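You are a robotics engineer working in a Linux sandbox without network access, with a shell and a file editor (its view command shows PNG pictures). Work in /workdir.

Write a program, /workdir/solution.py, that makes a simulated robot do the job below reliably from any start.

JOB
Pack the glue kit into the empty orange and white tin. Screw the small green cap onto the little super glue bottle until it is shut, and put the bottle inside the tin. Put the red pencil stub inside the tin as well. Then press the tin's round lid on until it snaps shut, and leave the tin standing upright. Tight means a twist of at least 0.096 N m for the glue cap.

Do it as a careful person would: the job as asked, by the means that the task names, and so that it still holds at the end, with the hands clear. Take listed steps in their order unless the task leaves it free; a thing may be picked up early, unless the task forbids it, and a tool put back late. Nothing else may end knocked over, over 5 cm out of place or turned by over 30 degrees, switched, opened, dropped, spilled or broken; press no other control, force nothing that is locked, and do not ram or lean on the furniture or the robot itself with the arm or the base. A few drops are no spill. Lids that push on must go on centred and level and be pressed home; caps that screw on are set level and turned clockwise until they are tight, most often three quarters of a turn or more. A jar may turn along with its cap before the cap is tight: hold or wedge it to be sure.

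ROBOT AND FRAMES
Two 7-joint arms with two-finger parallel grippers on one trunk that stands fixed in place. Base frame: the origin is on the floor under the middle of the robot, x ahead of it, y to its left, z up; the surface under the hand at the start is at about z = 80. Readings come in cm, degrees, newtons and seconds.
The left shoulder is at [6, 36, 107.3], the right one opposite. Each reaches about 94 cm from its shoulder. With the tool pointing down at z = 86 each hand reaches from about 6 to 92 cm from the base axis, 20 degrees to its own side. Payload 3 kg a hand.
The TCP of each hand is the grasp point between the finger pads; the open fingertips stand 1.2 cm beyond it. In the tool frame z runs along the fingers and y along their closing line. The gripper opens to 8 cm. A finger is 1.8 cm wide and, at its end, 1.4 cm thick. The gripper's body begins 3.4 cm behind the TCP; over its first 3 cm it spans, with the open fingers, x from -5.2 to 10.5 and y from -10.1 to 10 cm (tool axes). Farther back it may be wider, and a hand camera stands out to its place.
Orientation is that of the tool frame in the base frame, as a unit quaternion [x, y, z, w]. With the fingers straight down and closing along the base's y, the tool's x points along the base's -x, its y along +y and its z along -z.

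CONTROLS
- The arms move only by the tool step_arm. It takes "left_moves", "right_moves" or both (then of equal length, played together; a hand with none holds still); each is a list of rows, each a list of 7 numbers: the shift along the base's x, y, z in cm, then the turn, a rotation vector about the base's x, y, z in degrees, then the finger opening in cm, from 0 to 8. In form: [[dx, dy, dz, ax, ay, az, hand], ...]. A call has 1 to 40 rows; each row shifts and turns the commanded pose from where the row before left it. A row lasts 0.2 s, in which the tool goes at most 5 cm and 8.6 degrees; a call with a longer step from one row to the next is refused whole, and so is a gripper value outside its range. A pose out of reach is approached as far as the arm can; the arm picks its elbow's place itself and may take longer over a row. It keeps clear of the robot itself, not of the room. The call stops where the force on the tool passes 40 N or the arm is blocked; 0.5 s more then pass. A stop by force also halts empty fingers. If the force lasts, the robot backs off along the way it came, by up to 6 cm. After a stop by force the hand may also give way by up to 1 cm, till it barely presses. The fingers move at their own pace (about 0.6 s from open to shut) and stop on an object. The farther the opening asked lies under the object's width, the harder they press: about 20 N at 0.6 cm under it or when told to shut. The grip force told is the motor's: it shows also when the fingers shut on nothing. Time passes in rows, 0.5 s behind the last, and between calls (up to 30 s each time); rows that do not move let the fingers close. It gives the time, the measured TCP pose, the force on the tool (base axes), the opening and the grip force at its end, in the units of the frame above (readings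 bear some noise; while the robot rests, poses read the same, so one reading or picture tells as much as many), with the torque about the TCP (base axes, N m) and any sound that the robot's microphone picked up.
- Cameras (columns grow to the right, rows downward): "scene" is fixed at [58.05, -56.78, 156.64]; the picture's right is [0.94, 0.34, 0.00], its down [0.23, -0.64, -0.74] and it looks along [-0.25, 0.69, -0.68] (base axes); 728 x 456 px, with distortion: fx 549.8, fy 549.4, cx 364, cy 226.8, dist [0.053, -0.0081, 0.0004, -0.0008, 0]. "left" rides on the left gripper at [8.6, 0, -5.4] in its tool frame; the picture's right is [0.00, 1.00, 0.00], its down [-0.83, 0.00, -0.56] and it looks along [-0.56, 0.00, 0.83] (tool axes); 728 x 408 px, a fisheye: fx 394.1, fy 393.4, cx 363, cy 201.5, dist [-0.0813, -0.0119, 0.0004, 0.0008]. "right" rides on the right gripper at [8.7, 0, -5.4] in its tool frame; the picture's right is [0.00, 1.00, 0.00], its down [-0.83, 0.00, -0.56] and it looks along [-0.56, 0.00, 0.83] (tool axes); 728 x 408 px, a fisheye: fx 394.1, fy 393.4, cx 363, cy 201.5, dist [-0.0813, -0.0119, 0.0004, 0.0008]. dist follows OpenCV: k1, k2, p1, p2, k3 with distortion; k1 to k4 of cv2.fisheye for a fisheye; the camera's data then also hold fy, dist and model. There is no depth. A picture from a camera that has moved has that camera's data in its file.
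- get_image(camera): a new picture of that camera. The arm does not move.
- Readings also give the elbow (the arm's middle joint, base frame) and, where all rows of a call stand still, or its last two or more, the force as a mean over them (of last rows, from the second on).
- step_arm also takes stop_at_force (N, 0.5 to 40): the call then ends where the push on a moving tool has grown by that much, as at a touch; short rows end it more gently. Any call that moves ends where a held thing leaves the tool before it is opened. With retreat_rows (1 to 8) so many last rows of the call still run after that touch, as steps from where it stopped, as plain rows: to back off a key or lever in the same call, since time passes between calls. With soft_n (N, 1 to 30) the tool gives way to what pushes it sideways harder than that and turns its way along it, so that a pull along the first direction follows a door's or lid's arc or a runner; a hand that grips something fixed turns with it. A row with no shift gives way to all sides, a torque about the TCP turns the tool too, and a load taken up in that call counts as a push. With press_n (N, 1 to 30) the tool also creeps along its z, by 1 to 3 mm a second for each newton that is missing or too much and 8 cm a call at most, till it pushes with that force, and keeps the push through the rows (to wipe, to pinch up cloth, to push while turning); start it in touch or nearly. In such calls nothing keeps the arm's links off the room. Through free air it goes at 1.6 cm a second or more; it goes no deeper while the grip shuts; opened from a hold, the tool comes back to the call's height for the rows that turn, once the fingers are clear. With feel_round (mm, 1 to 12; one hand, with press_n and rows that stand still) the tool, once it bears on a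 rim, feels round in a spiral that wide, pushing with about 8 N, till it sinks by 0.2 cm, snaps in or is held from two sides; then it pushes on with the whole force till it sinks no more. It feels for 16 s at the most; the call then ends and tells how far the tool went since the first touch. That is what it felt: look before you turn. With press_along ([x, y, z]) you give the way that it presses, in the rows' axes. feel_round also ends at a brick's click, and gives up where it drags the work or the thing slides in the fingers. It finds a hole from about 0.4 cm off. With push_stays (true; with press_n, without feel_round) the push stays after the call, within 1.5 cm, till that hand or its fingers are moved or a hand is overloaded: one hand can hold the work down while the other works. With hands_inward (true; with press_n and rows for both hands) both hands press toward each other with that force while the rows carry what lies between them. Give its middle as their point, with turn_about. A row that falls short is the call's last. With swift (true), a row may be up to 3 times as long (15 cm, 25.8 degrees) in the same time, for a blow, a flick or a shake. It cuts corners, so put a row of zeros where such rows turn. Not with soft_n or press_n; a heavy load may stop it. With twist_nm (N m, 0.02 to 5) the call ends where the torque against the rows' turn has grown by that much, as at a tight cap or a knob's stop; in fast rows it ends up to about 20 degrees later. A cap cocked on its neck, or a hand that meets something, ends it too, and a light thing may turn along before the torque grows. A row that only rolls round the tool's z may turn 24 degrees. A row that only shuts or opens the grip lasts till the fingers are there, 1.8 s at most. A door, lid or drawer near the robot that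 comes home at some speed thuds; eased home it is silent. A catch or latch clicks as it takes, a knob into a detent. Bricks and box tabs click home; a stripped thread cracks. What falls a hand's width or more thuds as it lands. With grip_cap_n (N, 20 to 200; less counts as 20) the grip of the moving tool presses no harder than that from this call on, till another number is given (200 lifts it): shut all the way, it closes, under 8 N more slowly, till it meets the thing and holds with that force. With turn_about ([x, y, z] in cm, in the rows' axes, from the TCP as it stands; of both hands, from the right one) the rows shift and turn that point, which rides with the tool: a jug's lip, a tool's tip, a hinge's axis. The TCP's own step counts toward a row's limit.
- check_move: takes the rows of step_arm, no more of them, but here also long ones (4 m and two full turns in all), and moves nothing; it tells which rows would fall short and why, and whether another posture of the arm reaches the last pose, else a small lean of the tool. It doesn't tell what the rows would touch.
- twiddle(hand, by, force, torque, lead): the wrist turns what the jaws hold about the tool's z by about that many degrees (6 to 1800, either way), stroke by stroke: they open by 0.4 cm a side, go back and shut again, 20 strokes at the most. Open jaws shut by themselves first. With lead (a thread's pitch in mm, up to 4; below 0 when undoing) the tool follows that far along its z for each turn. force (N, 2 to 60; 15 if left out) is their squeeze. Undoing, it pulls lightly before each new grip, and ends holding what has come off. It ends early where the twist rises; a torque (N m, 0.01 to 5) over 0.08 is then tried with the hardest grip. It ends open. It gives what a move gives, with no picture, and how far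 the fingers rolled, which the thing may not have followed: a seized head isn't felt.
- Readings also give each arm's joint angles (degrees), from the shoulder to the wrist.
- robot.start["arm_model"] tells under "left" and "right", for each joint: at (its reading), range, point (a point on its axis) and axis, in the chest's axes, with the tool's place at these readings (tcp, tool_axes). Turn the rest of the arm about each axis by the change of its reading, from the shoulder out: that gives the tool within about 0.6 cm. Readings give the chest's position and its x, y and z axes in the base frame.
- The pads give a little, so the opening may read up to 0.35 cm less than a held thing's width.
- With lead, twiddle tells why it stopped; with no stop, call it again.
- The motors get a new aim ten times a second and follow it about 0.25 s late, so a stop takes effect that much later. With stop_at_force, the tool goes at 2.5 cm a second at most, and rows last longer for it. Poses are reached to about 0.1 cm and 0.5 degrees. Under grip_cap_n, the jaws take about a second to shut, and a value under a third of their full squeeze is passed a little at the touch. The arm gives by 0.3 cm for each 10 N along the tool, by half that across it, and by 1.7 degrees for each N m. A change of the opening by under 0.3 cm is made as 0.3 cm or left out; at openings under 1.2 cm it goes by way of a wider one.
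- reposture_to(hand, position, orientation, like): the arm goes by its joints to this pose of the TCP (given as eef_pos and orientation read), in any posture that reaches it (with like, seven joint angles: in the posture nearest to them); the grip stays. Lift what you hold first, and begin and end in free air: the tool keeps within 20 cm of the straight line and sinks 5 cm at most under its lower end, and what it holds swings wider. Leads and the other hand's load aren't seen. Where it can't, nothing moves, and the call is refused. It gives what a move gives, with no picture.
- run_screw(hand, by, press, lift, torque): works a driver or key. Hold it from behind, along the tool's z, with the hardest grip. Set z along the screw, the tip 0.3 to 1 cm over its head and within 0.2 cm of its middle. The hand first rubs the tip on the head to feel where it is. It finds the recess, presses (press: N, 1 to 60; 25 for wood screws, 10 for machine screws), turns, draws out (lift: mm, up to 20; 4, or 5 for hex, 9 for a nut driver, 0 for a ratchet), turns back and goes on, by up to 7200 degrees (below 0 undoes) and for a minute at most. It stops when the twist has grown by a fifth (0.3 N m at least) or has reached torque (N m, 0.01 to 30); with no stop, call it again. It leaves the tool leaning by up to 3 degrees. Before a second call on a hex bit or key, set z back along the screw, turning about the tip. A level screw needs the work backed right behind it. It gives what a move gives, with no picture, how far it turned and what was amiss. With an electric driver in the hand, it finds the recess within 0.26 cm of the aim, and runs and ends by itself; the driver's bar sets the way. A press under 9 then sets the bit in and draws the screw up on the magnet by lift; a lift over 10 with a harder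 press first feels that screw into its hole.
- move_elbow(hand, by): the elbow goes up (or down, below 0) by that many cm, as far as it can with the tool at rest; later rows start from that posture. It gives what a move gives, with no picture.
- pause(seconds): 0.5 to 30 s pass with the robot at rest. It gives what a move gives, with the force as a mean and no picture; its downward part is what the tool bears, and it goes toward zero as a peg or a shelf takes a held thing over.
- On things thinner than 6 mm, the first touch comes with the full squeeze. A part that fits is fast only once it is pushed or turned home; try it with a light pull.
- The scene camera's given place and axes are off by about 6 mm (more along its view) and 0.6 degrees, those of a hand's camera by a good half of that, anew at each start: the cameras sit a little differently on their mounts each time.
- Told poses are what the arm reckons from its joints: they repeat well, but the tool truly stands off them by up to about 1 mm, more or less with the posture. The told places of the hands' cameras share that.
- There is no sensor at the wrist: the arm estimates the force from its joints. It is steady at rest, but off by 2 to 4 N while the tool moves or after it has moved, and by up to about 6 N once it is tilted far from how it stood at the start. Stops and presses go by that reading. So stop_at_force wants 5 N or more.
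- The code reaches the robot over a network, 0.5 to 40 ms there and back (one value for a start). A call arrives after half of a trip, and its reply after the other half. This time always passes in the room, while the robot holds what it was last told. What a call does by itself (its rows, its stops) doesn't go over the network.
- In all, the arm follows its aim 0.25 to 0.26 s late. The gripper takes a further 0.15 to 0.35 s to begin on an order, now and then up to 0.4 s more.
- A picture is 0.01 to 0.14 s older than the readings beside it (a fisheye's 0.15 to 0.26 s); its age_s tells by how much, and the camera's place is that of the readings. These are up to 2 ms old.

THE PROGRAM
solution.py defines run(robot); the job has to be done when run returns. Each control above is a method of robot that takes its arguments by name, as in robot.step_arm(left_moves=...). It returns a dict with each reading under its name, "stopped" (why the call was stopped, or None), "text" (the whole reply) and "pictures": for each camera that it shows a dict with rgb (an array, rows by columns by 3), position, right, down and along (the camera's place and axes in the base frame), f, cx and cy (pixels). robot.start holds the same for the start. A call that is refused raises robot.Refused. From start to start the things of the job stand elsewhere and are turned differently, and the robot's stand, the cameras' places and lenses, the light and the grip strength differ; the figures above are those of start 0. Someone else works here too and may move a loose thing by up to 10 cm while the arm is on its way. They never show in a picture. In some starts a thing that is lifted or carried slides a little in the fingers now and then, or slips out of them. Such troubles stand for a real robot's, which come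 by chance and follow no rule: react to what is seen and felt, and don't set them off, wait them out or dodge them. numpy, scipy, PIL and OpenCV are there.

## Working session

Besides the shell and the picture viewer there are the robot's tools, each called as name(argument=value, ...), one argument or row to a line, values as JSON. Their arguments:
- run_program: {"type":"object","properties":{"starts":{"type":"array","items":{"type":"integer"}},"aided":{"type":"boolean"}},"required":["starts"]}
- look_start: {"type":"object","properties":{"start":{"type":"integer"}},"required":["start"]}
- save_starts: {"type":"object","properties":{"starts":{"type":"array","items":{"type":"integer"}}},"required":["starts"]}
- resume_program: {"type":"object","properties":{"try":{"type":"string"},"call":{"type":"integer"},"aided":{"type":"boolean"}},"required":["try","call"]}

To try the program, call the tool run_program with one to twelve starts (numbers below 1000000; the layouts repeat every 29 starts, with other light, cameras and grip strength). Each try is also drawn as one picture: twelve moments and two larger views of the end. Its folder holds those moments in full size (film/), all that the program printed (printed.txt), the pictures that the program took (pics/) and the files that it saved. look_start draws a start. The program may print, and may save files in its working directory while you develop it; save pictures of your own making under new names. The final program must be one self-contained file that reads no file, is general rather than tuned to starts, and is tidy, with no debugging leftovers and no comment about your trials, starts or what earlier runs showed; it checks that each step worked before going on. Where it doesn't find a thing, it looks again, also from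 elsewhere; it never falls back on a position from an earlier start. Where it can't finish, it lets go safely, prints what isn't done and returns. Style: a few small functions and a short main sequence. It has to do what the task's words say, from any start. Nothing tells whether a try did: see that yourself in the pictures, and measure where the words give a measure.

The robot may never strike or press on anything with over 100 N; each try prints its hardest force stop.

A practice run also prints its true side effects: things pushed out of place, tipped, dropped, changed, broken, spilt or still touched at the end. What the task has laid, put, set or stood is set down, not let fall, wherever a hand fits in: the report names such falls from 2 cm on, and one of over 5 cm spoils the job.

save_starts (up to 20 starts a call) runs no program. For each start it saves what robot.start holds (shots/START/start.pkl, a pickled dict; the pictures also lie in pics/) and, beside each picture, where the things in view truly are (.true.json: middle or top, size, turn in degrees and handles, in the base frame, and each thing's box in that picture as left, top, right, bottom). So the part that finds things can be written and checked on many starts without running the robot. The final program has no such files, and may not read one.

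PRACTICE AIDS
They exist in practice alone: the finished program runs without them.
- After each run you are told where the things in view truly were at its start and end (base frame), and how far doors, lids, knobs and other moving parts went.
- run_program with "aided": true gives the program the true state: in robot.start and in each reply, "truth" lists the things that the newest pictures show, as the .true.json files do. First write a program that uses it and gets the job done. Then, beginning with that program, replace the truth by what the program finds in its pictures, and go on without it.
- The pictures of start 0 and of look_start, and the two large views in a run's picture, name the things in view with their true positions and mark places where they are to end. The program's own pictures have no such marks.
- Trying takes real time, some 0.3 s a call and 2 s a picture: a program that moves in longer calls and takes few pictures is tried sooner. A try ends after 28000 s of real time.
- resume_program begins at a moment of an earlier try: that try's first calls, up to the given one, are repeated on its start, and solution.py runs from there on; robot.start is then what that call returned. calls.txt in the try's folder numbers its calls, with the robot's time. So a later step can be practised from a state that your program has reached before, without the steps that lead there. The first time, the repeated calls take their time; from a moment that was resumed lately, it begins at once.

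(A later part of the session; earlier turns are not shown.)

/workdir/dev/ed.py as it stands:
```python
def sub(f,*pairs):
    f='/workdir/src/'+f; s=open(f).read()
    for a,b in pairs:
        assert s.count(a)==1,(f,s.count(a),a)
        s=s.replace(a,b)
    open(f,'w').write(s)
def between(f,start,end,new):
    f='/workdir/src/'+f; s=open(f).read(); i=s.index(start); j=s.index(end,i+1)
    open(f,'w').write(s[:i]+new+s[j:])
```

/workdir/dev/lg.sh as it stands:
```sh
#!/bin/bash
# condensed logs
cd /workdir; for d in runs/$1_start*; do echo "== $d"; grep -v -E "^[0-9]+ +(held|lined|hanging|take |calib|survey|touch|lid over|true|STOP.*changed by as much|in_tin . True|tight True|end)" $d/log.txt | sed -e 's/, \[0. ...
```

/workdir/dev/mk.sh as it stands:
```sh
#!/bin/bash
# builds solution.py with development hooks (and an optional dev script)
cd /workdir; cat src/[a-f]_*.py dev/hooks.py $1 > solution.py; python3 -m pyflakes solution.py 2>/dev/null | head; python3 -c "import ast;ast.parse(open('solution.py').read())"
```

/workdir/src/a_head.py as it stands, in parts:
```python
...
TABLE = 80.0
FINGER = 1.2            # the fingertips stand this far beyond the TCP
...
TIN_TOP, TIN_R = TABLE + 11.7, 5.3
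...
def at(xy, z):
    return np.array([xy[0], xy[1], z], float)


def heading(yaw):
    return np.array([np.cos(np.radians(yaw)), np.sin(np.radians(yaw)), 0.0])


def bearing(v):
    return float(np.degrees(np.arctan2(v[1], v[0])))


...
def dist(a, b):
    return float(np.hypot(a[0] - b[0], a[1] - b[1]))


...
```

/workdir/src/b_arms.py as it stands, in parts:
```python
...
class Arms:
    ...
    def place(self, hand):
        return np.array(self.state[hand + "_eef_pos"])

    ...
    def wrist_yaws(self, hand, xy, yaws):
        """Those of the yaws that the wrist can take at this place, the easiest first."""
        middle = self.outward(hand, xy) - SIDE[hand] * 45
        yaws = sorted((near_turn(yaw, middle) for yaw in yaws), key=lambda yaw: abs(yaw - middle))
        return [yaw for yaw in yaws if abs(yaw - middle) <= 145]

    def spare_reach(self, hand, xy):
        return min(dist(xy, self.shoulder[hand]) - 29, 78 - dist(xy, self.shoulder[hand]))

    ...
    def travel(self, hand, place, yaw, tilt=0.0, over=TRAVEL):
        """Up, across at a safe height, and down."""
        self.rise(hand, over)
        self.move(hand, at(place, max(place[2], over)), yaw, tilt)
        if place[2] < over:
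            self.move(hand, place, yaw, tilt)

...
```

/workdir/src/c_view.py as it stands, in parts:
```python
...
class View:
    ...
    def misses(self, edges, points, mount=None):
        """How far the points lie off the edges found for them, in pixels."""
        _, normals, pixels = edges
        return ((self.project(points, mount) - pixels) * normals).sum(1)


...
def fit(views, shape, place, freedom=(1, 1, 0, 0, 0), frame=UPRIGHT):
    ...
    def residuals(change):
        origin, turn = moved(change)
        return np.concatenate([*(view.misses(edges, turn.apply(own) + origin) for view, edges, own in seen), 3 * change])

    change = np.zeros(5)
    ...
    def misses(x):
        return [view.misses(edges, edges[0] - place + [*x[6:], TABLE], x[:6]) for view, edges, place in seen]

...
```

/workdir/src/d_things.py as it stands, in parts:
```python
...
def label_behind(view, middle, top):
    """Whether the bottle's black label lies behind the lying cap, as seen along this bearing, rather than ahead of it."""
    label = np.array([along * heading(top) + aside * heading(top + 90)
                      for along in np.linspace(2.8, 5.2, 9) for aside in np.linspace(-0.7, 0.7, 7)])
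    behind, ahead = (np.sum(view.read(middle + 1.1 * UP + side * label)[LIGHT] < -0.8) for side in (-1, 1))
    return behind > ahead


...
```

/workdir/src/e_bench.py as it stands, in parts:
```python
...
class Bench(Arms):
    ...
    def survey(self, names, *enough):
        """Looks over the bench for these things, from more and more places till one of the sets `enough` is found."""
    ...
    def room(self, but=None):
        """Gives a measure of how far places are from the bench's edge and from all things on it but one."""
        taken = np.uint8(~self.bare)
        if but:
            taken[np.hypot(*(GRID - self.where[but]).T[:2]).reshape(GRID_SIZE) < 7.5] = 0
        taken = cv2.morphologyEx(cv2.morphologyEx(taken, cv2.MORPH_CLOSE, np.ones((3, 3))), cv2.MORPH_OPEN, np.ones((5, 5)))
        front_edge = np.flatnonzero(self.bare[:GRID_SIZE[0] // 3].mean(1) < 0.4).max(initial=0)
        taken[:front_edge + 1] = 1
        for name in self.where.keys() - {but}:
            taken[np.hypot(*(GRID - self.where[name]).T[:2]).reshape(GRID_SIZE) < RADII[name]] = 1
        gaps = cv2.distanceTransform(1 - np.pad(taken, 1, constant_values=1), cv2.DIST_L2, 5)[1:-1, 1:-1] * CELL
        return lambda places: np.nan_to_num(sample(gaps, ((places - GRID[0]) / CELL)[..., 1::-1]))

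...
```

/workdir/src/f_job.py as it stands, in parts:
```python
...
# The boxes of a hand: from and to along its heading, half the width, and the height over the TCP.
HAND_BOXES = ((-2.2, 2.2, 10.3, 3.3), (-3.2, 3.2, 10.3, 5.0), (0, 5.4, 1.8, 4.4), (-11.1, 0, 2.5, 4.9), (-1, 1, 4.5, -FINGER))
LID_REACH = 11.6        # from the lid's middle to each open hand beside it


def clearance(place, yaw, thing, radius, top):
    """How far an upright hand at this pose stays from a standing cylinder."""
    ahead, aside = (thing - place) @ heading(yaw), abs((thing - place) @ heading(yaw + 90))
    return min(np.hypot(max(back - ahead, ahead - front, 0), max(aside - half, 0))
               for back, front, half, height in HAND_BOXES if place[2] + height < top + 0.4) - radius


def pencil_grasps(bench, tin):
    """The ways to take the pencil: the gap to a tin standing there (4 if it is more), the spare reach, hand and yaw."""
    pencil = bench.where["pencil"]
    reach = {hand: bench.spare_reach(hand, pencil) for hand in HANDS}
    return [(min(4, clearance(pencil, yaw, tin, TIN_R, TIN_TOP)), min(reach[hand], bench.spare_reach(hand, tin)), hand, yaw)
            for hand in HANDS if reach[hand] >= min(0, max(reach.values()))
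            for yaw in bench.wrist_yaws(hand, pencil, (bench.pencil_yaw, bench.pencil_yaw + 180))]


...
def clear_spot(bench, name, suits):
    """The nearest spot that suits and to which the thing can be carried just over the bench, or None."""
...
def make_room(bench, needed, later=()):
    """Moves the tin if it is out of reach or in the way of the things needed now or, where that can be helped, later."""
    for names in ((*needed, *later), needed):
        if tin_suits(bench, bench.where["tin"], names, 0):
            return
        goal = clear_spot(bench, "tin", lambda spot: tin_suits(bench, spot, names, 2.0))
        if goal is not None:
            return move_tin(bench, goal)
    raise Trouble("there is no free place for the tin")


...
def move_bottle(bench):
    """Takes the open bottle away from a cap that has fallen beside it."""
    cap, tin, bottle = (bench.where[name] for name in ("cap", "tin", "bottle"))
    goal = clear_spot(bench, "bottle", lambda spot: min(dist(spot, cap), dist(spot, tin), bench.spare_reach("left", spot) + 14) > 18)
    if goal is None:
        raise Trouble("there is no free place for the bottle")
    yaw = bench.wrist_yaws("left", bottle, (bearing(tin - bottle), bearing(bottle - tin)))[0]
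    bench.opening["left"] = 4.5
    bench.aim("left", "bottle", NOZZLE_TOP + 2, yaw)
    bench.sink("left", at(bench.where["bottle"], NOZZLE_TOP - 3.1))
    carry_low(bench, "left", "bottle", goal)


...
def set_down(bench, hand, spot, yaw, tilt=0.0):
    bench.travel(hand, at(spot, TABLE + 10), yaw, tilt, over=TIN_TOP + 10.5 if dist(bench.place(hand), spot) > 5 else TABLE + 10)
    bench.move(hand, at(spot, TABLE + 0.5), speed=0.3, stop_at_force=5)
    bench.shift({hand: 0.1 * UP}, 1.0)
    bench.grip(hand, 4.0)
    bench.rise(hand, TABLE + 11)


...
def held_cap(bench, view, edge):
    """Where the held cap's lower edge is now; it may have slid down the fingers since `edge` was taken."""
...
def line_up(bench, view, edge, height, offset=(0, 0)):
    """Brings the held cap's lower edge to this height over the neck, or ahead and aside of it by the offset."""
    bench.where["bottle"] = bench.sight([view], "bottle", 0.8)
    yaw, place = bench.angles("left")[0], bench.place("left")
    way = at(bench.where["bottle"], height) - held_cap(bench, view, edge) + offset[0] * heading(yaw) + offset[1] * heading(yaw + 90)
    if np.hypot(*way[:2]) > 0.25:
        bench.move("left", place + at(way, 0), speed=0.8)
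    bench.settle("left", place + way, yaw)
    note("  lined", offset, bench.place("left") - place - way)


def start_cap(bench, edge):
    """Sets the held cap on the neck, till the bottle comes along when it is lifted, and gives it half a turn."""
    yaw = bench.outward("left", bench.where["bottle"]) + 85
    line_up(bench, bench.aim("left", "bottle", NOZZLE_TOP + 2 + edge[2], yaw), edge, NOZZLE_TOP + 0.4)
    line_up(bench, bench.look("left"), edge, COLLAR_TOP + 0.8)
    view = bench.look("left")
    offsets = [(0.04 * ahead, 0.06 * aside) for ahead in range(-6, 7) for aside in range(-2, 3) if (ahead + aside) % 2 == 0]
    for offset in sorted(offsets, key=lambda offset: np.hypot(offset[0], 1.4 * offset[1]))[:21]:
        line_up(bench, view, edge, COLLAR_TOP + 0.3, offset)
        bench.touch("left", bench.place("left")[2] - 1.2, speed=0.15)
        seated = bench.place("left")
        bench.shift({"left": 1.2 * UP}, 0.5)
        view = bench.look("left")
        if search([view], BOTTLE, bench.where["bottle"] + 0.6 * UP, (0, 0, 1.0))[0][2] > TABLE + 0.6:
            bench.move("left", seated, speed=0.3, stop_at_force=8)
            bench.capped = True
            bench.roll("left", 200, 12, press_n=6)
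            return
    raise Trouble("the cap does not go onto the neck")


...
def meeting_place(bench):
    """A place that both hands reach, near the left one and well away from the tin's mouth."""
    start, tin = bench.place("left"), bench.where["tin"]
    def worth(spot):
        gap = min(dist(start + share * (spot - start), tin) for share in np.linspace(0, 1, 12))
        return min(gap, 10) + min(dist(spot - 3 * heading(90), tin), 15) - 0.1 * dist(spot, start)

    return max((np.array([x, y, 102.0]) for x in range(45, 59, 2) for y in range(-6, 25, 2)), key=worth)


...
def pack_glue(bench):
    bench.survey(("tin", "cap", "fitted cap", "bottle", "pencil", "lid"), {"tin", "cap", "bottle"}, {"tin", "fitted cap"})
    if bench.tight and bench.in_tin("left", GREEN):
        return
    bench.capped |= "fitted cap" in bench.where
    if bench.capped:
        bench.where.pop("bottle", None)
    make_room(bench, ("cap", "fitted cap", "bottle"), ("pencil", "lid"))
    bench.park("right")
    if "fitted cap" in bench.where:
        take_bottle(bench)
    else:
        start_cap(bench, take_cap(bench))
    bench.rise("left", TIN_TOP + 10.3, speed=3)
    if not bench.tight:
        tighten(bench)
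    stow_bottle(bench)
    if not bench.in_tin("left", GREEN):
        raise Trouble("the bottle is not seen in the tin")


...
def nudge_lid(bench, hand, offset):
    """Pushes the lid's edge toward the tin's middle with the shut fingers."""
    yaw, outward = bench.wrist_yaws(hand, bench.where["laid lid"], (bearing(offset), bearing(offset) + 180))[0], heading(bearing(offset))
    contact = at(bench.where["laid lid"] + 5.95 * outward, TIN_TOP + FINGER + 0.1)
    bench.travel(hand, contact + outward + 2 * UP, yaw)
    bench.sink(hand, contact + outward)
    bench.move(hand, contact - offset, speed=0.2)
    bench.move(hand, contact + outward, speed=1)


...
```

```bash
cd /workdir && python3 - <<'E'
import sys; sys.path.insert(0,'dev')
from ed import *
sub('c_view.py',
('''        return np.concatenate([*(view.misses(edges, turn.apply(own) + origin) for view, edges, own in seen), 3 * change])
''','''        misses = [view.misses(edges, turn.apply(own) + origin) for view, edges, own in seen]
        return np.concatenate([*misses, 3 * change])
'''))
sub('d_things.py',
('''    """Whether the bottle's black label lies behind the lying cap, as seen along this bearing, rather than ahead of it."""''',
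 '''    """Whether the bottle's black label lies behind the lying cap, as seen along this bearing, and not ahead."""'''))
sub('e_bench.py',
('''        taken = cv2.morphologyEx(cv2.morphologyEx(taken, cv2.MORPH_CLOSE, np.ones((3, 3))), cv2.MORPH_OPEN, np.ones((5, 5)))
''','''        taken = cv2.morphologyEx(taken, cv2.MORPH_CLOSE, np.ones((3, 3)))
        taken = cv2.morphologyEx(taken, cv2.MORPH_OPEN, np.ones((5, 5)))
'''))
sub('f_job.py',
('''HAND_BOXES = ((-2.2, 2.2, 10.3, 3.3), (-3.2, 3.2, 10.3, 5.0), (0, 5.4, 1.8, 4.4), (-11.1, 0, 2.5, 4.9), (-1, 1, 4.5, -FINGER))
''','''HAND_BOXES = ((-2.2, 2.2, 10.3, 3.3), (-3.2, 3.2, 10.3, 5.0), (0, 5.4, 1.8, 4.4), (-11.1, 0, 2.5, 4.9),
              (-1, 1, 4.5, -FINGER))
'''),
('''    return [(min(4, clearance(pencil, yaw, tin, TIN_R, TIN_TOP)), min(reach[hand], bench.spare_reach(hand, tin)), hand, yaw)
''','''    return [(min(4, clearance(pencil, yaw, tin, TIN_R, TIN_TOP)),
             min(reach[hand], bench.spare_reach(hand, tin)), hand, yaw)
'''),
('''    """Moves the tin if it is out of reach or in the way of the things needed now or, where that can be helped, later."""''',
 '''    """Moves the tin if it is out of reach, or in the way of what is needed now and, if it can be helped, later."""'''),
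('''    cap, tin, bottle = (bench.where[name] for name in ("cap", "tin", "bottle"))
    goal = clear_spot(bench, "bottle", lambda spot: min(dist(spot, cap), dist(spot, tin), bench.spare_reach("left", spot) + 14) > 18)
''','''    def suits(spot):
        return min(dist(spot, cap), dist(spot, tin)) > 18 and bench.spare_reach("left", spot) > 4

    cap, tin, bottle = (bench.where[name] for name in ("cap", "tin", "bottle"))
    goal = clear_spot(bench, "bottle", suits)
'''),
('''    bench.travel(hand, at(spot, TABLE + 10), yaw, tilt, over=TIN_TOP + 10.5 if dist(bench.place(hand), spot) > 5 else TABLE + 10)
''','''    over = TIN_TOP + 10.5 if dist(bench.place(hand), spot) > 5 else TABLE + 10
    bench.travel(hand, at(spot, TABLE + 10), yaw, tilt, over)
'''),
('''    way = at(bench.where["bottle"], height) - held_cap(bench, view, edge) + offset[0] * heading(yaw) + offset[1] * heading(yaw + 90)
''','''    goal = at(bench.where["bottle"], height) + offset[0] * heading(yaw) + offset[1] * heading(yaw + 90)
    way = goal - held_cap(bench, view, edge)
'''),
('''    offsets = [(0.04 * ahead, 0.06 * aside) for ahead in range(-6, 7) for aside in range(-2, 3) if (ahead + aside) % 2 == 0]
''','''    offsets = [(0.04 * ahead, 0.06 * aside)
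               for ahead in range(-6, 7) for aside in range(-2, 3) if (ahead + aside) % 2 == 0]
'''),
('''    bench.survey(("tin", "cap", "fitted cap", "bottle", "pencil", "lid"), {"tin", "cap", "bottle"}, {"tin", "fitted cap"})
''','''    bench.survey(("tin", "cap", "fitted cap", "bottle", "pencil", "lid"),
                 {"tin", "cap", "bottle"}, {"tin", "fitted cap"})
'''),
('''    yaw, outward = bench.wrist_yaws(hand, bench.where["laid lid"], (bearing(offset), bearing(offset) + 180))[0], heading(bearing(offset))
''','''    outward = heading(bearing(offset))
    yaw = bench.wrist_yaws(hand, bench.where["laid lid"], (bearing(offset), bearing(-offset)))[0]
'''),
('''    start, tin = bench.place("left"), bench.where["tin"]
    def worth(spot):
        gap = min(dist(start + share * (spot - start), tin) for share in np.linspace(0, 1, 12))
        return min(gap, 10) + min(dist(spot - 3 * heading(90), tin), 15) - 0.1 * dist(spot, start)

''','''    def worth(spot):
        gap = min(dist(start + share * (spot - start), tin) for share in np.linspace(0, 1, 12))
        return min(gap, 10) + min(dist(spot - 3 * heading(90), tin), 15) - 0.1 * dist(spot, start)

    start, tin = bench.place("left"), bench.where["tin"]
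'''))
E
grep -c -E '.{121,}' src/*.py; dev/mk.sh
```

```text
src/a_head.py:0
src/b_arms.py:0
src/c_view.py:0
src/d_things.py:0
src/e_bench.py:0
src/f_job.py:0
```

run_program(
  starts=[128,148,35,65,68,69,71,72,116,117],
  aided=true,
)

```text
start 128: the program ran to its end; ended at 428 s after 312 calls; force stops 0; side effects: none; picture: runs/040_start128/film.png
truly, at the start (base frame, cm): super glue bottle middle [39.8, 7.1, 83.9], turned 53.0 degrees; wood varnish tin middle [48.6, -2.2, 85.8], turned -84.0 degrees; pencil stub middle [41.0, -12.8, 80.4], turned -153.0 degrees; sanding block middle [62.5, -17.0, 81.5], turned -82.0 degrees; torn glue card middle [65.6, -34.7, 80.0], turned -15.0 degrees; lid middle [48.0, -28.0, 80.2], turned -90.0 degrees; bar clamp pad middle [80.6, -18.6, 81.3], slid to 0.0 (shut -0.3, open 2.8); card shim middle [78.5, -32.5, 80.0], turned -78.0 degrees; bar clamp screw handle middle [76.4, -7.9, 81.3], turned to 0.0 degrees (shut -432.0, open 4032.0); bar clamp clutch lever middle [83.1, -12.9, 81.3], turned to -0.0 degrees (shut 0.0, open 14.0); glue cap middle [52.0, 20.0, 81.4], turned -90.0 degrees; card shim middle [81.0, -38.5, 80.0], turned -110.0 degrees; bar clamp jaw middle [84.6, -14.1, 81.3], slid to 12.25 (shut 3.0, open 32.5); bar clamp middle [81.9, -10.8, 81.3], turned -69.0 degrees
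truly, at the end (base frame, cm): super glue bottle middle [58.8, -1.2, 84.3], turned 121.0 degrees; wood varnish tin middle [58.1, -0.4, 85.8], turned -86.0 degrees; maple test piece middle [64.0, -63.5, 80.9], turned -86.0 degrees; torn glue card middle [65.6, -34.7, 80.0], turned -15.0 degrees
truly, parts that move: bar clamp pad slides from -3 (shut) to 28 (open) mm: 0 at the start, 0 to 0 on the way, 0 at the end; bar clamp screw handle turns from -432 (shut) to 4032 (open) degrees: 0 at the start, 0 to 0 on the way, 0 at the end; bar clamp clutch lever turns from 0 (shut) to 14 (open) degrees: -0 at the start, -0 to -0 on the way, -0 at the end; bar clamp jaw slides from 30 (shut) to 325 (open) mm: 122.5 at the start, 122.5 to 122.5 on the way, 122.5 at the end; caliper slider slides from 0 (shut) to 150 (open) mm: 0 at the start, 0 to 0 on the way, 0 at the end; caliper zero button slides from 0 (shut) to 1 (open) mm: -0 at the start, -0 to -0 on the way, -0 at the end; caliper power button slides from 0 (shut) to 1 (open) mm: -0 at the start, -0 to -0 on the way, -0 at the end

start 148: the program ran to its end; ended at 468 s after 329 calls; force stops 0; side effects: none; picture: runs/040_start148/film.png
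truly, at the start (base frame, cm): super glue bottle middle [47.6, 16.4, 83.9], turned -133.0 degrees; wood varnish tin middle [74.8, 17.0, 85.8], turned 0.0 degrees; pencil stub middle [51.8, -37.2, 80.4], turned -43.0 degrees; lid middle [53.0, -28.0, 80.2], turned -90.0 degrees; sanding block middle [67.5, -17.0, 81.5], turned -82.0 degrees; glue cap middle [57.0, 20.0, 81.4], turned -90.0 degrees; torn glue card middle [70.6, -34.7, 80.0], turned -15.0 degrees
truly, at the end (base frame, cm): wood varnish tin middle [67.7, 7.9, 85.8], turned -2.0 degrees
truly, parts that move: bar clamp screw handle turns from -432 (shut) to 4032 (open) degrees: 0 at the start, 0 to 0 on the way, 0 at the end; bar clamp pad slides from -3 (shut) to 28 (open) mm: 0 at the start, 0 to 0 on the way, 0 at the end; bar clamp clutch lever turns from 0 (shut) to 14 (open) degrees: -0 at the start, -0 to -0 on the way, -0 at the end; bar clamp jaw slides from 30 (shut) to 325 (open) mm: 122.5 at the start, 122.5 to 122.5 on the way, 122.5 at the end; caliper slider slides from 0 (shut) to 150 (open) mm: 0 at the start, 0 to 0 on the way, 0 at the end; caliper power button slides from 0 (shut) to 1 (open) mm: -0 at the start, -0 to -0 on the way, -0 at the end; caliper zero button slides from 0 (shut) to 1 (open) mm: -0 at the start, -0 to -0 on the way, -0 at the end
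Beginning pack_glue again because the tin is not where it was.

start 35: the program ran to its end; ended at 469 s after 337 calls; force stops 0; side effects: none; picture: runs/040_start35/film.png
truly, at the start (base frame, cm): super glue bottle middle [49.8, 25.3, 83.9], turned -142.0 degrees; wood varnish tin middle [37.9, 2.4, 85.8], turned 129.0 degrees; pencil stub middle [42.0, -15.0, 80.4], turned -144.0 degrees; sanding block middle [62.5, -17.0, 81.5], turned -82.0 degrees; glue cap middle [52.0, 20.0, 81.4], turned -90.0 degrees; bar clamp screw handle middle [76.4, -7.9, 81.3], turned to 0.0 degrees (shut -432.0, open 4032.0)
truly, at the end (base frame, cm): super glue bottle middle [39.6, 2.6, 84.3], turned -113.0 degrees; wood varnish tin middle [38.1, 2.4, 85.8], turned 129.0 degrees; maple test piece middle [64.0, -63.5, 80.9], turned -86.0 degrees; torn glue card middle [65.6, -34.7, 80.0], turned -15.0 degrees
truly, parts that move: bar clamp screw handle turns from -432 (shut) to 4032 (open) degrees: 0 at the start, 0 to 0 on the way, 0 at the end; bar clamp pad slides from -3 (shut) to 28 (open) mm: 0 at the start, 0 to 0 on the way, 0 at the end; bar clamp clutch lever turns from 0 (shut) to 14 (open) degrees: -0 at the start, -0 to -0 on the way, -0 at the end; bar clamp jaw slides from 30 (shut) to 325 (open) mm: 122.5 at the start, 122.5 to 122.5 on the way, 122.5 at the end; caliper slider slides from 0 (shut) to 150 (open) mm: 0 at the start, 0 to 0 on the way, 0 at the end
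Beginning pack_pencil again because a move ended early: stopped in row 3 (left hand): the held thing left the tool; the commanded pose is now the measured one.

start 65: the program ran to its end; ended at 407 s after 285 calls; force stops 0; side effects: none; picture: runs/040_start65/film.png
truly, at the start (base frame, cm): super glue bottle middle [59.7, 15.3, 83.9], turned 153.0 degrees; wood varnish tin middle [38.4, -13.7, 85.8], turned 63.0 degrees; pencil stub middle [37.4, -30.7, 80.4], turned 114.0 degrees; sanding block middle [62.5, -17.0, 81.5], turned -82.0 degrees; torn glue card middle [65.6, -34.7, 80.0], turned -15.0 degrees; lid middle [48.0, -28.0, 80.2], turned -90.0 degrees; glue cap middle [52.0, 20.0, 81.4], turned -90.0 degrees; card shim middle [78.5, -32.5, 80.0], turned -78.0 degrees; bar clamp pad middle [80.6, -18.6, 81.3], slid to 0.0 (shut -0.3, open 2.8); card shim middle [81.0, -38.5, 80.0], turned -110.0 degrees; bar clamp screw handle middle [76.4, -7.9, 81.3], turned to 0.0 degrees (shut -432.0, open 4032.0); bar clamp clutch lever middle [83.1, -12.9, 81.3], turned to -0.0 degrees (shut 0.0, open 14.0); bar clamp jaw middle [84.6, -14.1, 81.3], slid to 12.25 (shut 3.0, open 32.5)
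truly, at the end (base frame, cm): super glue bottle middle [39.6, -0.1, 84.3], turned -163.0 degrees; wood varnish tin middle [38.8, 0.7, 85.8], turned 64.0 degrees; maple test piece middle [64.0, -63.5, 80.9], turned -86.0 degrees; torn glue card middle [65.6, -34.7, 80.0], turned -15.0 degrees
truly, parts that move: bar clamp pad slides from -3 (shut) to 28 (open) mm: 0 at the start, 0 to 0 on the way, 0 at the end; bar clamp screw handle turns from -432 (shut) to 4032 (open) degrees: 0 at the start, 0 to 0 on the way, 0 at the end; bar clamp clutch lever turns from 0 (shut) to 14 (open) degrees: -0 at the start, -0 to -0 on the way, -0 at the end; bar clamp jaw slides from 30 (shut) to 325 (open) mm: 122.5 at the start, 122.5 to 122.5 on the way, 122.5 at the end; caliper slider slides from 0 (shut) to 150 (open) mm: 0 at the start, 0 to 0 on the way, 0 at the end; caliper power button slides from 0 (shut) to 1 (open) mm: -0 at the start, -0 to -0 on the way, -0 at the end; caliper zero button slides from 0 (shut) to 1 (open) mm: -0 at the start, -0 to -0 on the way, -0 at the end

start 68: the program ran to its end; ended at 456 s after 328 calls; force stops 0; side effects: none; picture: runs/040_start68/film.png
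truly, at the start (base frame, cm): super glue bottle middle [46.8, 21.3, 83.9], turned 41.0 degrees; wood varnish tin middle [49.0, 6.5, 85.8], turned 89.0 degrees; pencil stub middle [36.3, -25.6, 80.4], turned -13.0 degrees; glue cap middle [52.0, 25.0, 81.4], turned -90.0 degrees; sanding block middle [62.5, -12.0, 81.5], turned -82.0 degrees; lid middle [48.0, -23.0, 80.2], turned -90.0 degrees
truly, at the end (base frame, cm): wood varnish tin middle [57.1, 5.6, 85.8], turned 90.0 degrees; maple test piece middle [64.0, -58.5, 80.9], turned -86.0 degrees
truly, parts that move: bar clamp screw handle turns from -432 (shut) to 4032 (open) degrees: 0 at the start, 0 to 0 on the way, 0 at the end; bar clamp pad slides from -3 (shut) to 28 (open) mm: 0 at the start, 0 to 0 on the way, 0 at the end; bar clamp clutch lever turns from 0 (shut) to 14 (open) degrees: -0 at the start, -0 to -0 on the way, -0 at the end; bar clamp jaw slides from 30 (shut) to 325 (open) mm: 122.5 at the start, 122.5 to 122.5 on the way, 122.5 at the end; caliper slider slides from 0 (shut) to 150 (open) mm: 0 at the start, 0 to 0 on the way, 0 at the end; caliper zero button slides from 0 (shut) to 1 (open) mm: -0 at the start, -0 to -0 on the way, -0 at the end; caliper power button slides from 0 (shut) to 1 (open) mm: -0 at the start, -0 to -0 on the way, -0 at the end
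Beginning pack_glue again because the tin is not where it was.

start 69: the program ran to its end; ended at 407 s after 306 calls; force stops 0; side effects: none; picture: runs/040_start69/film.png
truly, at the start (base frame, cm): super glue bottle middle [41.4, 26.4, 83.9], turned 9.0 degrees; wood varnish tin middle [53.4, 13.8, 85.8], turned -112.0 degrees; pencil stub middle [38.4, 9.7, 80.4], turned -62.0 degrees; sanding block middle [62.5, -12.0, 81.5], turned -82.0 degrees; bar clamp screw handle middle [76.4, -2.9, 81.3], turned to 0.0 degrees (shut -432.0, open 4032.0); lid middle [48.0, -23.0, 80.2], turned -90.0 degrees; glue cap middle [52.0, 25.0, 81.4], turned -90.0 degrees; bar clamp pad middle [80.6, -13.6, 81.3], slid to 0.0 (shut -0.3, open 2.8); bar clamp clutch lever middle [83.1, -7.9, 81.3], turned to -0.0 degrees (shut 0.0, open 14.0); torn glue card middle [65.6, -29.7, 80.0], turned -15.0 degrees; bar clamp jaw middle [84.6, -9.1, 81.3], slid to 12.25 (shut 3.0, open 32.5)
truly, at the end (base frame, cm): wood varnish tin middle [58.0, 11.5, 85.8], turned -110.0 degrees; maple test piece middle [64.0, -58.5, 80.9], turned -86.0 degrees
truly, parts that move: bar clamp screw handle turns from -432 (shut) to 4032 (open) degrees: 0 at the start, 0 to 0 on the way, 0 at the end; bar clamp pad slides from -3 (shut) to 28 (open) mm: 0 at the start, 0 to 0 on the way, 0 at the end; bar clamp clutch lever turns from 0 (shut) to 14 (open) degrees: -0 at the start, -0 to -0 on the way, -0 at the end; bar clamp jaw slides from 30 (shut) to 325 (open) mm: 122.5 at the start, 122.5 to 122.5 on the way, 122.5 at the end; caliper slider slides from 0 (shut) to 150 (open) mm: 0 at the start, 0 to 0 on the way, 0 at the end; caliper zero button slides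 from 0 (shut) to 1 (open) mm: -0 at the start, -0 to -0 on the way, -0 at the end; caliper power button slides from 0 (shut) to 1 (open) mm: -0 at the start, -0 to -0 on the way, -0 at the end

start 71: the program ran to its end; ended at 416 s after 313 calls; force stops 0; side effects: none; picture: runs/040_start71/film.png
truly, at the start (base frame, cm): super glue bottle middle [52.3, 44.3, 83.9], turned 132.0 degrees; wood varnish tin middle [39.8, -1.3, 85.8], turned -70.0 degrees; pencil stub middle [32.1, 10.6, 80.4], turned 43.0 degrees; sanding block middle [57.5, -7.0, 81.5], turned -82.0 degrees; bar clamp screw handle middle [71.4, 2.1, 81.3], turned to 0.0 degrees (shut -432.0, open 4032.0); lid middle [43.0, -18.0, 80.2], turned -90.0 degrees; glue cap middle [47.0, 30.0, 81.4], turned -90.0 degrees; bar clamp pad middle [75.6, -8.6, 81.3], slid to 0.0 (shut -0.3, open 2.8); bar clamp clutch lever middle [78.1, -2.9, 81.3], turned to -0.0 degrees (shut 0.0, open 14.0); torn glue card middle [60.6, -24.7, 80.0], turned -15.0 degrees; bar clamp jaw middle [79.6, -4.1, 81.3], slid to 12.25 (shut 3.0, open 32.5)
truly, at the end (base frame, cm): wood varnish tin middle [46.4, 12.4, 85.8], turned -67.0 degrees; maple test piece middle [59.0, -53.5, 80.9], turned -86.0 degrees; lid middle [46.4, 12.4, 91.9], turned -90.0 degrees; 10 mm straight bit middle [69.0, -59.6, 83.1], turned -90.0 degrees; 13 mm straight bit middle [69.0, -63.2, 83.2], turned -50.0 degrees
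truly, parts that move: bar clamp screw handle turns from -432 (shut) to 4032 (open) degrees: 0 at the start, 0 to 0 on the way, 0 at the end; bar clamp pad slides from -3 (shut) to 28 (open) mm: 0 at the start, 0 to 0 on the way, 0 at the end; bar clamp clutch lever turns from 0 (shut) to 14 (open) degrees: -0 at the start, -0 to -0 on the way, -0 at the end; bar clamp jaw slides from 30 (shut) to 325 (open) mm: 122.5 at the start, 122.5 to 122.5 on the way, 122.5 at the end; caliper slider slides from 0 (shut) to 150 (open) mm: 0 at the start, 0 to 0 on the way, 0 at the end; caliper power button slides from 0 (shut) to 1 (open) mm: -0 at the start, -0 to -0 on the way, -0 at the end; caliper zero button slides from 0 (shut) to 1 (open) mm: -0 at the start, -0 to -0 on the way, -0 at the end

start 72: the program ran to its end; ended at 444 s after 332 calls; force stops 0; side effects: none; picture: runs/040_start72/film.png
truly, at the start (base frame, cm): super glue bottle middle [76.2, 32.3, 83.9], turned 170.0 degrees; wood varnish tin middle [41.9, 3.4, 85.8], turned 162.0 degrees; pencil stub middle [48.1, 18.5, 80.4], turned 148.0 degrees; glue cap middle [52.0, 30.0, 81.4], turned -90.0 degrees; sanding block middle [62.5, -7.0, 81.5], turned -82.0 degrees; lid middle [48.0, -18.0, 80.2], turned -90.0 degrees
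truly, at the end (base frame, cm): wood varnish tin middle [59.3, 7.8, 85.8], turned 154.0 degrees; maple test piece middle [64.0, -53.5, 80.9], turned -86.0 degrees
truly, parts that move: bar clamp screw handle turns from -432 (shut) to 4032 (open) degrees: 0 at the start, 0 to 0 on the way, 0 at the end; bar clamp pad slides from -3 (shut) to 28 (open) mm: 0 at the start, 0 to 0 on the way, 0 at the end; bar clamp clutch lever turns from 0 (shut) to 14 (open) degrees: -0 at the start, -0 to -0 on the way, -0 at the end; bar clamp jaw slides from 30 (shut) to 325 (open) mm: 122.5 at the start, 122.5 to 122.5 on the way, 122.5 at the end; caliper zero button slides from 0 (shut) to 1 (open) mm: -0 at the start, -0 to -0 on the way, -0 at the end; caliper power button slides from 0 (shut) to 1 (open) mm: -0 at the start, -0 to -0 on the way, -0 at the end; caliper slider slides from 0 (shut) to 150 (open) mm: 0 at the start, 0 to 0 on the way, 0 at the end; caliper lock screw turns from 0 (shut) to 180 (open) degrees: 0 at the start, 0 to 0 on the way, 0 at the end

start 116: the program ran to its end; ended at 502 s after 363 calls; force stops 0; side effects: none; picture: runs/040_start116/film.png
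truly, at the start (base frame, cm): super glue bottle middle [59.0, 43.9, 83.9], turned 48.0 degrees; wood varnish tin middle [38.9, -1.5, 85.8], turned 120.0 degrees; pencil stub middle [48.5, 16.2, 80.4], turned -35.0 degrees; sanding block middle [62.5, -7.0, 81.5], turned -82.0 degrees; bar clamp screw handle middle [76.4, 2.1, 81.3], turned to 0.0 degrees (shut -432.0, open 4032.0); bar clamp pad middle [80.6, -8.6, 81.3], slid to 0.0 (shut -0.3, open 2.8); bar clamp clutch lever middle [83.1, -2.9, 81.3], turned to -0.0 degrees (shut 0.0, open 14.0); torn glue card middle [65.6, -24.7, 80.0], turned -15.0 degrees; bar clamp jaw middle [84.6, -4.1, 81.3], slid to 12.25 (shut 3.0, open 32.5); lid middle [48.0, -18.0, 80.2], turned -90.0 degrees; bar clamp middle [81.9, -0.8, 81.3], turned -68.0 degrees; card shim middle [78.5, -22.5, 80.0], turned -78.0 degrees; glue cap middle [52.0, 30.0, 81.4], turned -90.0 degrees
truly, at the end (base frame, cm): wood varnish tin middle [59.3, 8.1, 85.8], turned 130.0 degrees; maple test piece middle [64.0, -53.5, 80.9], turned -86.0 degrees
truly, parts that move: bar clamp screw handle turns from -432 (shut) to 4032 (open) degrees: 0 at the start, 0 to 0 on the way, 0 at the end; bar clamp pad slides from -3 (shut) to 28 (open) mm: 0 at the start, 0 to 0 on the way, 0 at the end; bar clamp clutch lever turns from 0 (shut) to 14 (open) degrees: -0 at the start, -0 to -0 on the way, -0 at the end; bar clamp jaw slides from 30 (shut) to 325 (open) mm: 122.5 at the start, 122.5 to 122.5 on the way, 122.5 at the end; caliper slider slides from 0 (shut) to 150 (open) mm: 0 at the start, 0 to 0 on the way, 0 at the end; caliper zero button slides from 0 (shut) to 1 (open) mm: -0 at the start, -0 to -0 on the way, -0 at the end; caliper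 power button slides from 0 (shut) to 1 (open) mm: -0 at the start, -0 to -0 on the way, -0 at the end
Beginning pack_pencil again because the tin is not where it was.
Beginning shut_tin again because the tin is not where it was.

start 117: the program ran to its end; ended at 439 s after 313 calls; force stops 0; side effects: none; picture: runs/040_start117/film.png
truly, at the start (base frame, cm): super glue bottle middle [40.5, 17.0, 83.9], turned 144.0 degrees; wood varnish tin middle [56.8, 13.0, 85.8], turned 94.0 degrees; pencil stub middle [32.0, -6.7, 80.4], turned 90.0 degrees; glue cap middle [52.0, 25.0, 81.4], turned -90.0 degrees; sanding block middle [62.5, -12.0, 81.5], turned -82.0 degrees; pine spacer block middle [76.5, 40.0, 80.9], turned -10.0 degrees; bar clamp pad middle [80.6, -13.6, 81.3], slid to 0.0 (shut -0.3, open 2.8); torn glue card middle [65.6, -29.7, 80.0], turned -15.0 degrees; bar clamp screw handle middle [76.4, -2.9, 81.3], turned to 0.0 degrees (shut -432.0, open 4032.0); bar clamp clutch lever middle [83.1, -7.9, 81.3], turned to -0.0 degrees (shut 0.0, open 14.0); card shim middle [78.5, -27.5, 80.0], turned -78.0 degrees; bar clamp jaw middle [84.6, -9.1, 81.3], slid to 12.25 (shut 3.0, open 32.5); clamping batten middle [84.5, 40.0, 80.9], turned -84.0 degrees; lid middle [48.0, -23.0, 80.2], turned -90.0 degrees; bar clamp middle [81.9, -5.8, 81.3], turned -69.0 degrees
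truly, at the end (base frame, cm): wood varnish tin middle [56.8, 12.9, 85.8], turned 94.0 degrees; maple test piece middle [64.0, -58.5, 80.9], turned -86.0 degrees; lid middle [56.8, 12.9, 91.9], turned -90.0 degrees
truly, parts that move: bar clamp pad slides from -3 (shut) to 28 (open) mm: 0 at the start, 0 to 0 on the way, 0 at the end; bar clamp screw handle turns from -432 (shut) to 4032 (open) degrees: 0 at the start, 0 to 0 on the way, 0 at the end; bar clamp clutch lever turns from 0 (shut) to 14 (open) degrees: -0 at the start, -0 to -0 on the way, -0 at the end; bar clamp jaw slides from 30 (shut) to 325 (open) mm: 122.5 at the start, 122.5 to 122.5 on the way, 122.5 at the end; caliper slider slides from 0 (shut) to 150 (open) mm: 0 at the start, 0 to 0 on the way, 0 at the end; caliper zero button slides from 0 (shut) to 1 (open) mm: -0 at the start, -0 to -0 on the way, -0 at the end; caliper power button slides from 0 (shut) to 1 (open) mm: -0 at the start, -0 to -0 on the way, -0 at the end
Beginning pack_pencil again because the pencil is not where it was.
```

```bash
cd /workdir && dev/lg.sh 040 165; grep -h "tight" runs/040_start*/log.txt | cut -c1-170
```

```text
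== runs/040_start116
78 tin moved [59.2, 8.0, 80.0] [58.78, 8.84, 80.0] err [-0.32, 0.74, 0.0]
273 TROUBLE the tin is not where it was
273    at pack_pencil>make_room>move_tin>aim>sight [40.0, 48.01, 114.06] 8.00 [26.38, 16.45, 97.65] 3.97  43 call 207
371 TROUBLE the tin is not where it was
371    at shut_tin>lay_lid>make_room>move_tin>aim>sight [39.98, 47.95, 113.97] 7.98 [25.92, 21.65, 97.71] 3.97  63 call 280
485 lid offset [-0.08, 0.03, 0.0]
498 shut [0.0, 0.0] 91.80 0
== runs/040_start117
253 TROUBLE the pencil is not where it was
253    at pack_pencil>take_pencil>aim>sight [31.95, -7.41, 83.53] 3.03 [40.02, -48.04, 113.98] 7.99  41 call 190
422 lid offset [-0.06, 0.06, 0.0]
435 shut [0.0, 0.0] 91.80 0
== runs/040_start128
78 tin moved [58.0, -0.4, 80.0] [58.22, -0.48, 80.0] err [0.12, -0.08, 0.0]
410 lid offset [-0.05, -0.08, 0.0]
424 shut [0.0, 0.0] 91.80 0
== runs/040_start148
68 TROUBLE the tin is not where it was
68    at pack_glue>make_room>move_tin>aim>sight [70.49, 19.32, 97.69] 4.00 [39.96, -48.02, 114.03] 8.00  18 call 51
127 tin moved [67.6, 8.0, 80.0] [67.65, 7.8, 80.0] err [0.05, -0.1, 0.0]
450 lid offset [-0.14, 0.04, 0.0]
464 shut [0.0, 0.0] 91.80 0
== runs/040_start35
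276 TROUBLE a move ended early: stopped in row 3 (left hand): the held thing left the tool; the commanded pose is now the measured one
276    at pack_pencil>aim>travel>rise>move>move_all>play [42.53, -14.57, 90.51] 0.00 [39.96, -48.03, 113.98] 7.98  39 call 207
317 in_tin 1 False
451 lid offset [-0.11, -0.1, 0.0]
465 shut [0.0, 0.0] 91.80 0
== runs/040_start65
80 tin moved [38.8, 0.8, 80.0] [38.83, 0.76, 80.0] err [0.03, 0.06, 0.0]
390 lid offset [-0.06, -0.05, 0.0]
403 shut [0.0, 0.0] 91.80 0
== runs/040_start68
62 TROUBLE the tin is not where it was
62    at pack_glue>make_room>move_tin>aim>sight [44.93, 3.91, 97.68] 3.99 [40.01, -48.02, 113.98] 8.01  16 call 46
119 tin moved [56.8, 5.6, 80.0] [57.0, 5.43, 80.0] err [-0.0, -0.27, 0.0]
438 lid offset [-0.16, 0.04, 0.0]
452 shut [0.0, 0.0] 91.80 0
== runs/040_start69
74 tin moved [58.0, 11.6, 80.0] [58.35, 11.84, 80.0] err [0.25, 0.44, 0.0]
389 lid offset [-0.14, 0.06, 0.0]
403 shut [0.0, 0.0] 91.80 0
== runs/040_start71
79 tin moved [46.0, 12.8, 80.0] [45.39, 12.86, 80.0] err [-0.51, 0.16, 0.0]
403 lid offset [-0.07, 0.07, 0.0]
413 shut [0.0, 0.0] 91.80 0
== runs/040_start72
78 tin moved [59.2, 8.0, 80.0] [59.37, 7.58, 80.0] err [0.07, -0.32, 0.0]
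410 lid offset [-0.37, 0.08, 0.0]
428 lid offset [-0.11, -0.06, 0.0]
440 shut [0.0, 0.0] 91.80 0
209 tight True , [0.0, 0.0, 1.0]] | fingers rolled: 2.0 | strokes: 2 | stopped: the twist at the wrist rose to the torque asked for
182 tight True , [0.0, 0.0, 1.0]] | fingers rolled: 2.0 | strokes: 2 | stopped: the twist at the wrist rose to the torque asked for
219 tight True , [0.0, 0.0, 1.0]] | fingers rolled: 2.0 | strokes: 2 | stopped: the twist at the wrist rose to the torque asked for
254 tight True , [0.0, 0.0, 1.0]] | fingers rolled: 2.0 | strokes: 2 | stopped: the twist at the wrist rose to the torque asked for
197 tight True , [0.0, 0.0, 1.0]] | fingers rolled: 2.0 | strokes: 2 | stopped: the twist at the wrist rose to the torque asked for
193 tight True , [0.0, 0.0, 1.0]] | fingers rolled: 2.0 | strokes: 2 | stopped: the twist at the wrist rose to the torque asked for
248 tight True , [0.0, 0.0, 1.0]] | fingers rolled: 2.0 | strokes: 2 | stopped: the twist at the wrist rose to the torque asked for
196 tight True , [0.0, 0.0, 1.0]] | fingers rolled: 2.0 | strokes: 2 | stopped: the twist at the wrist rose to the torque asked for
214 tight True , [0.0, 0.0, 1.0]] | fingers rolled: 2.0 | strokes: 2 | stopped: the twist at the wrist rose to the torque asked for
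219 tight True , [0.0, 0.0, 1.0]] | fingers rolled: 2.0 | strokes: 2 | stopped: the twist at the wrist rose to the torque asked for
```

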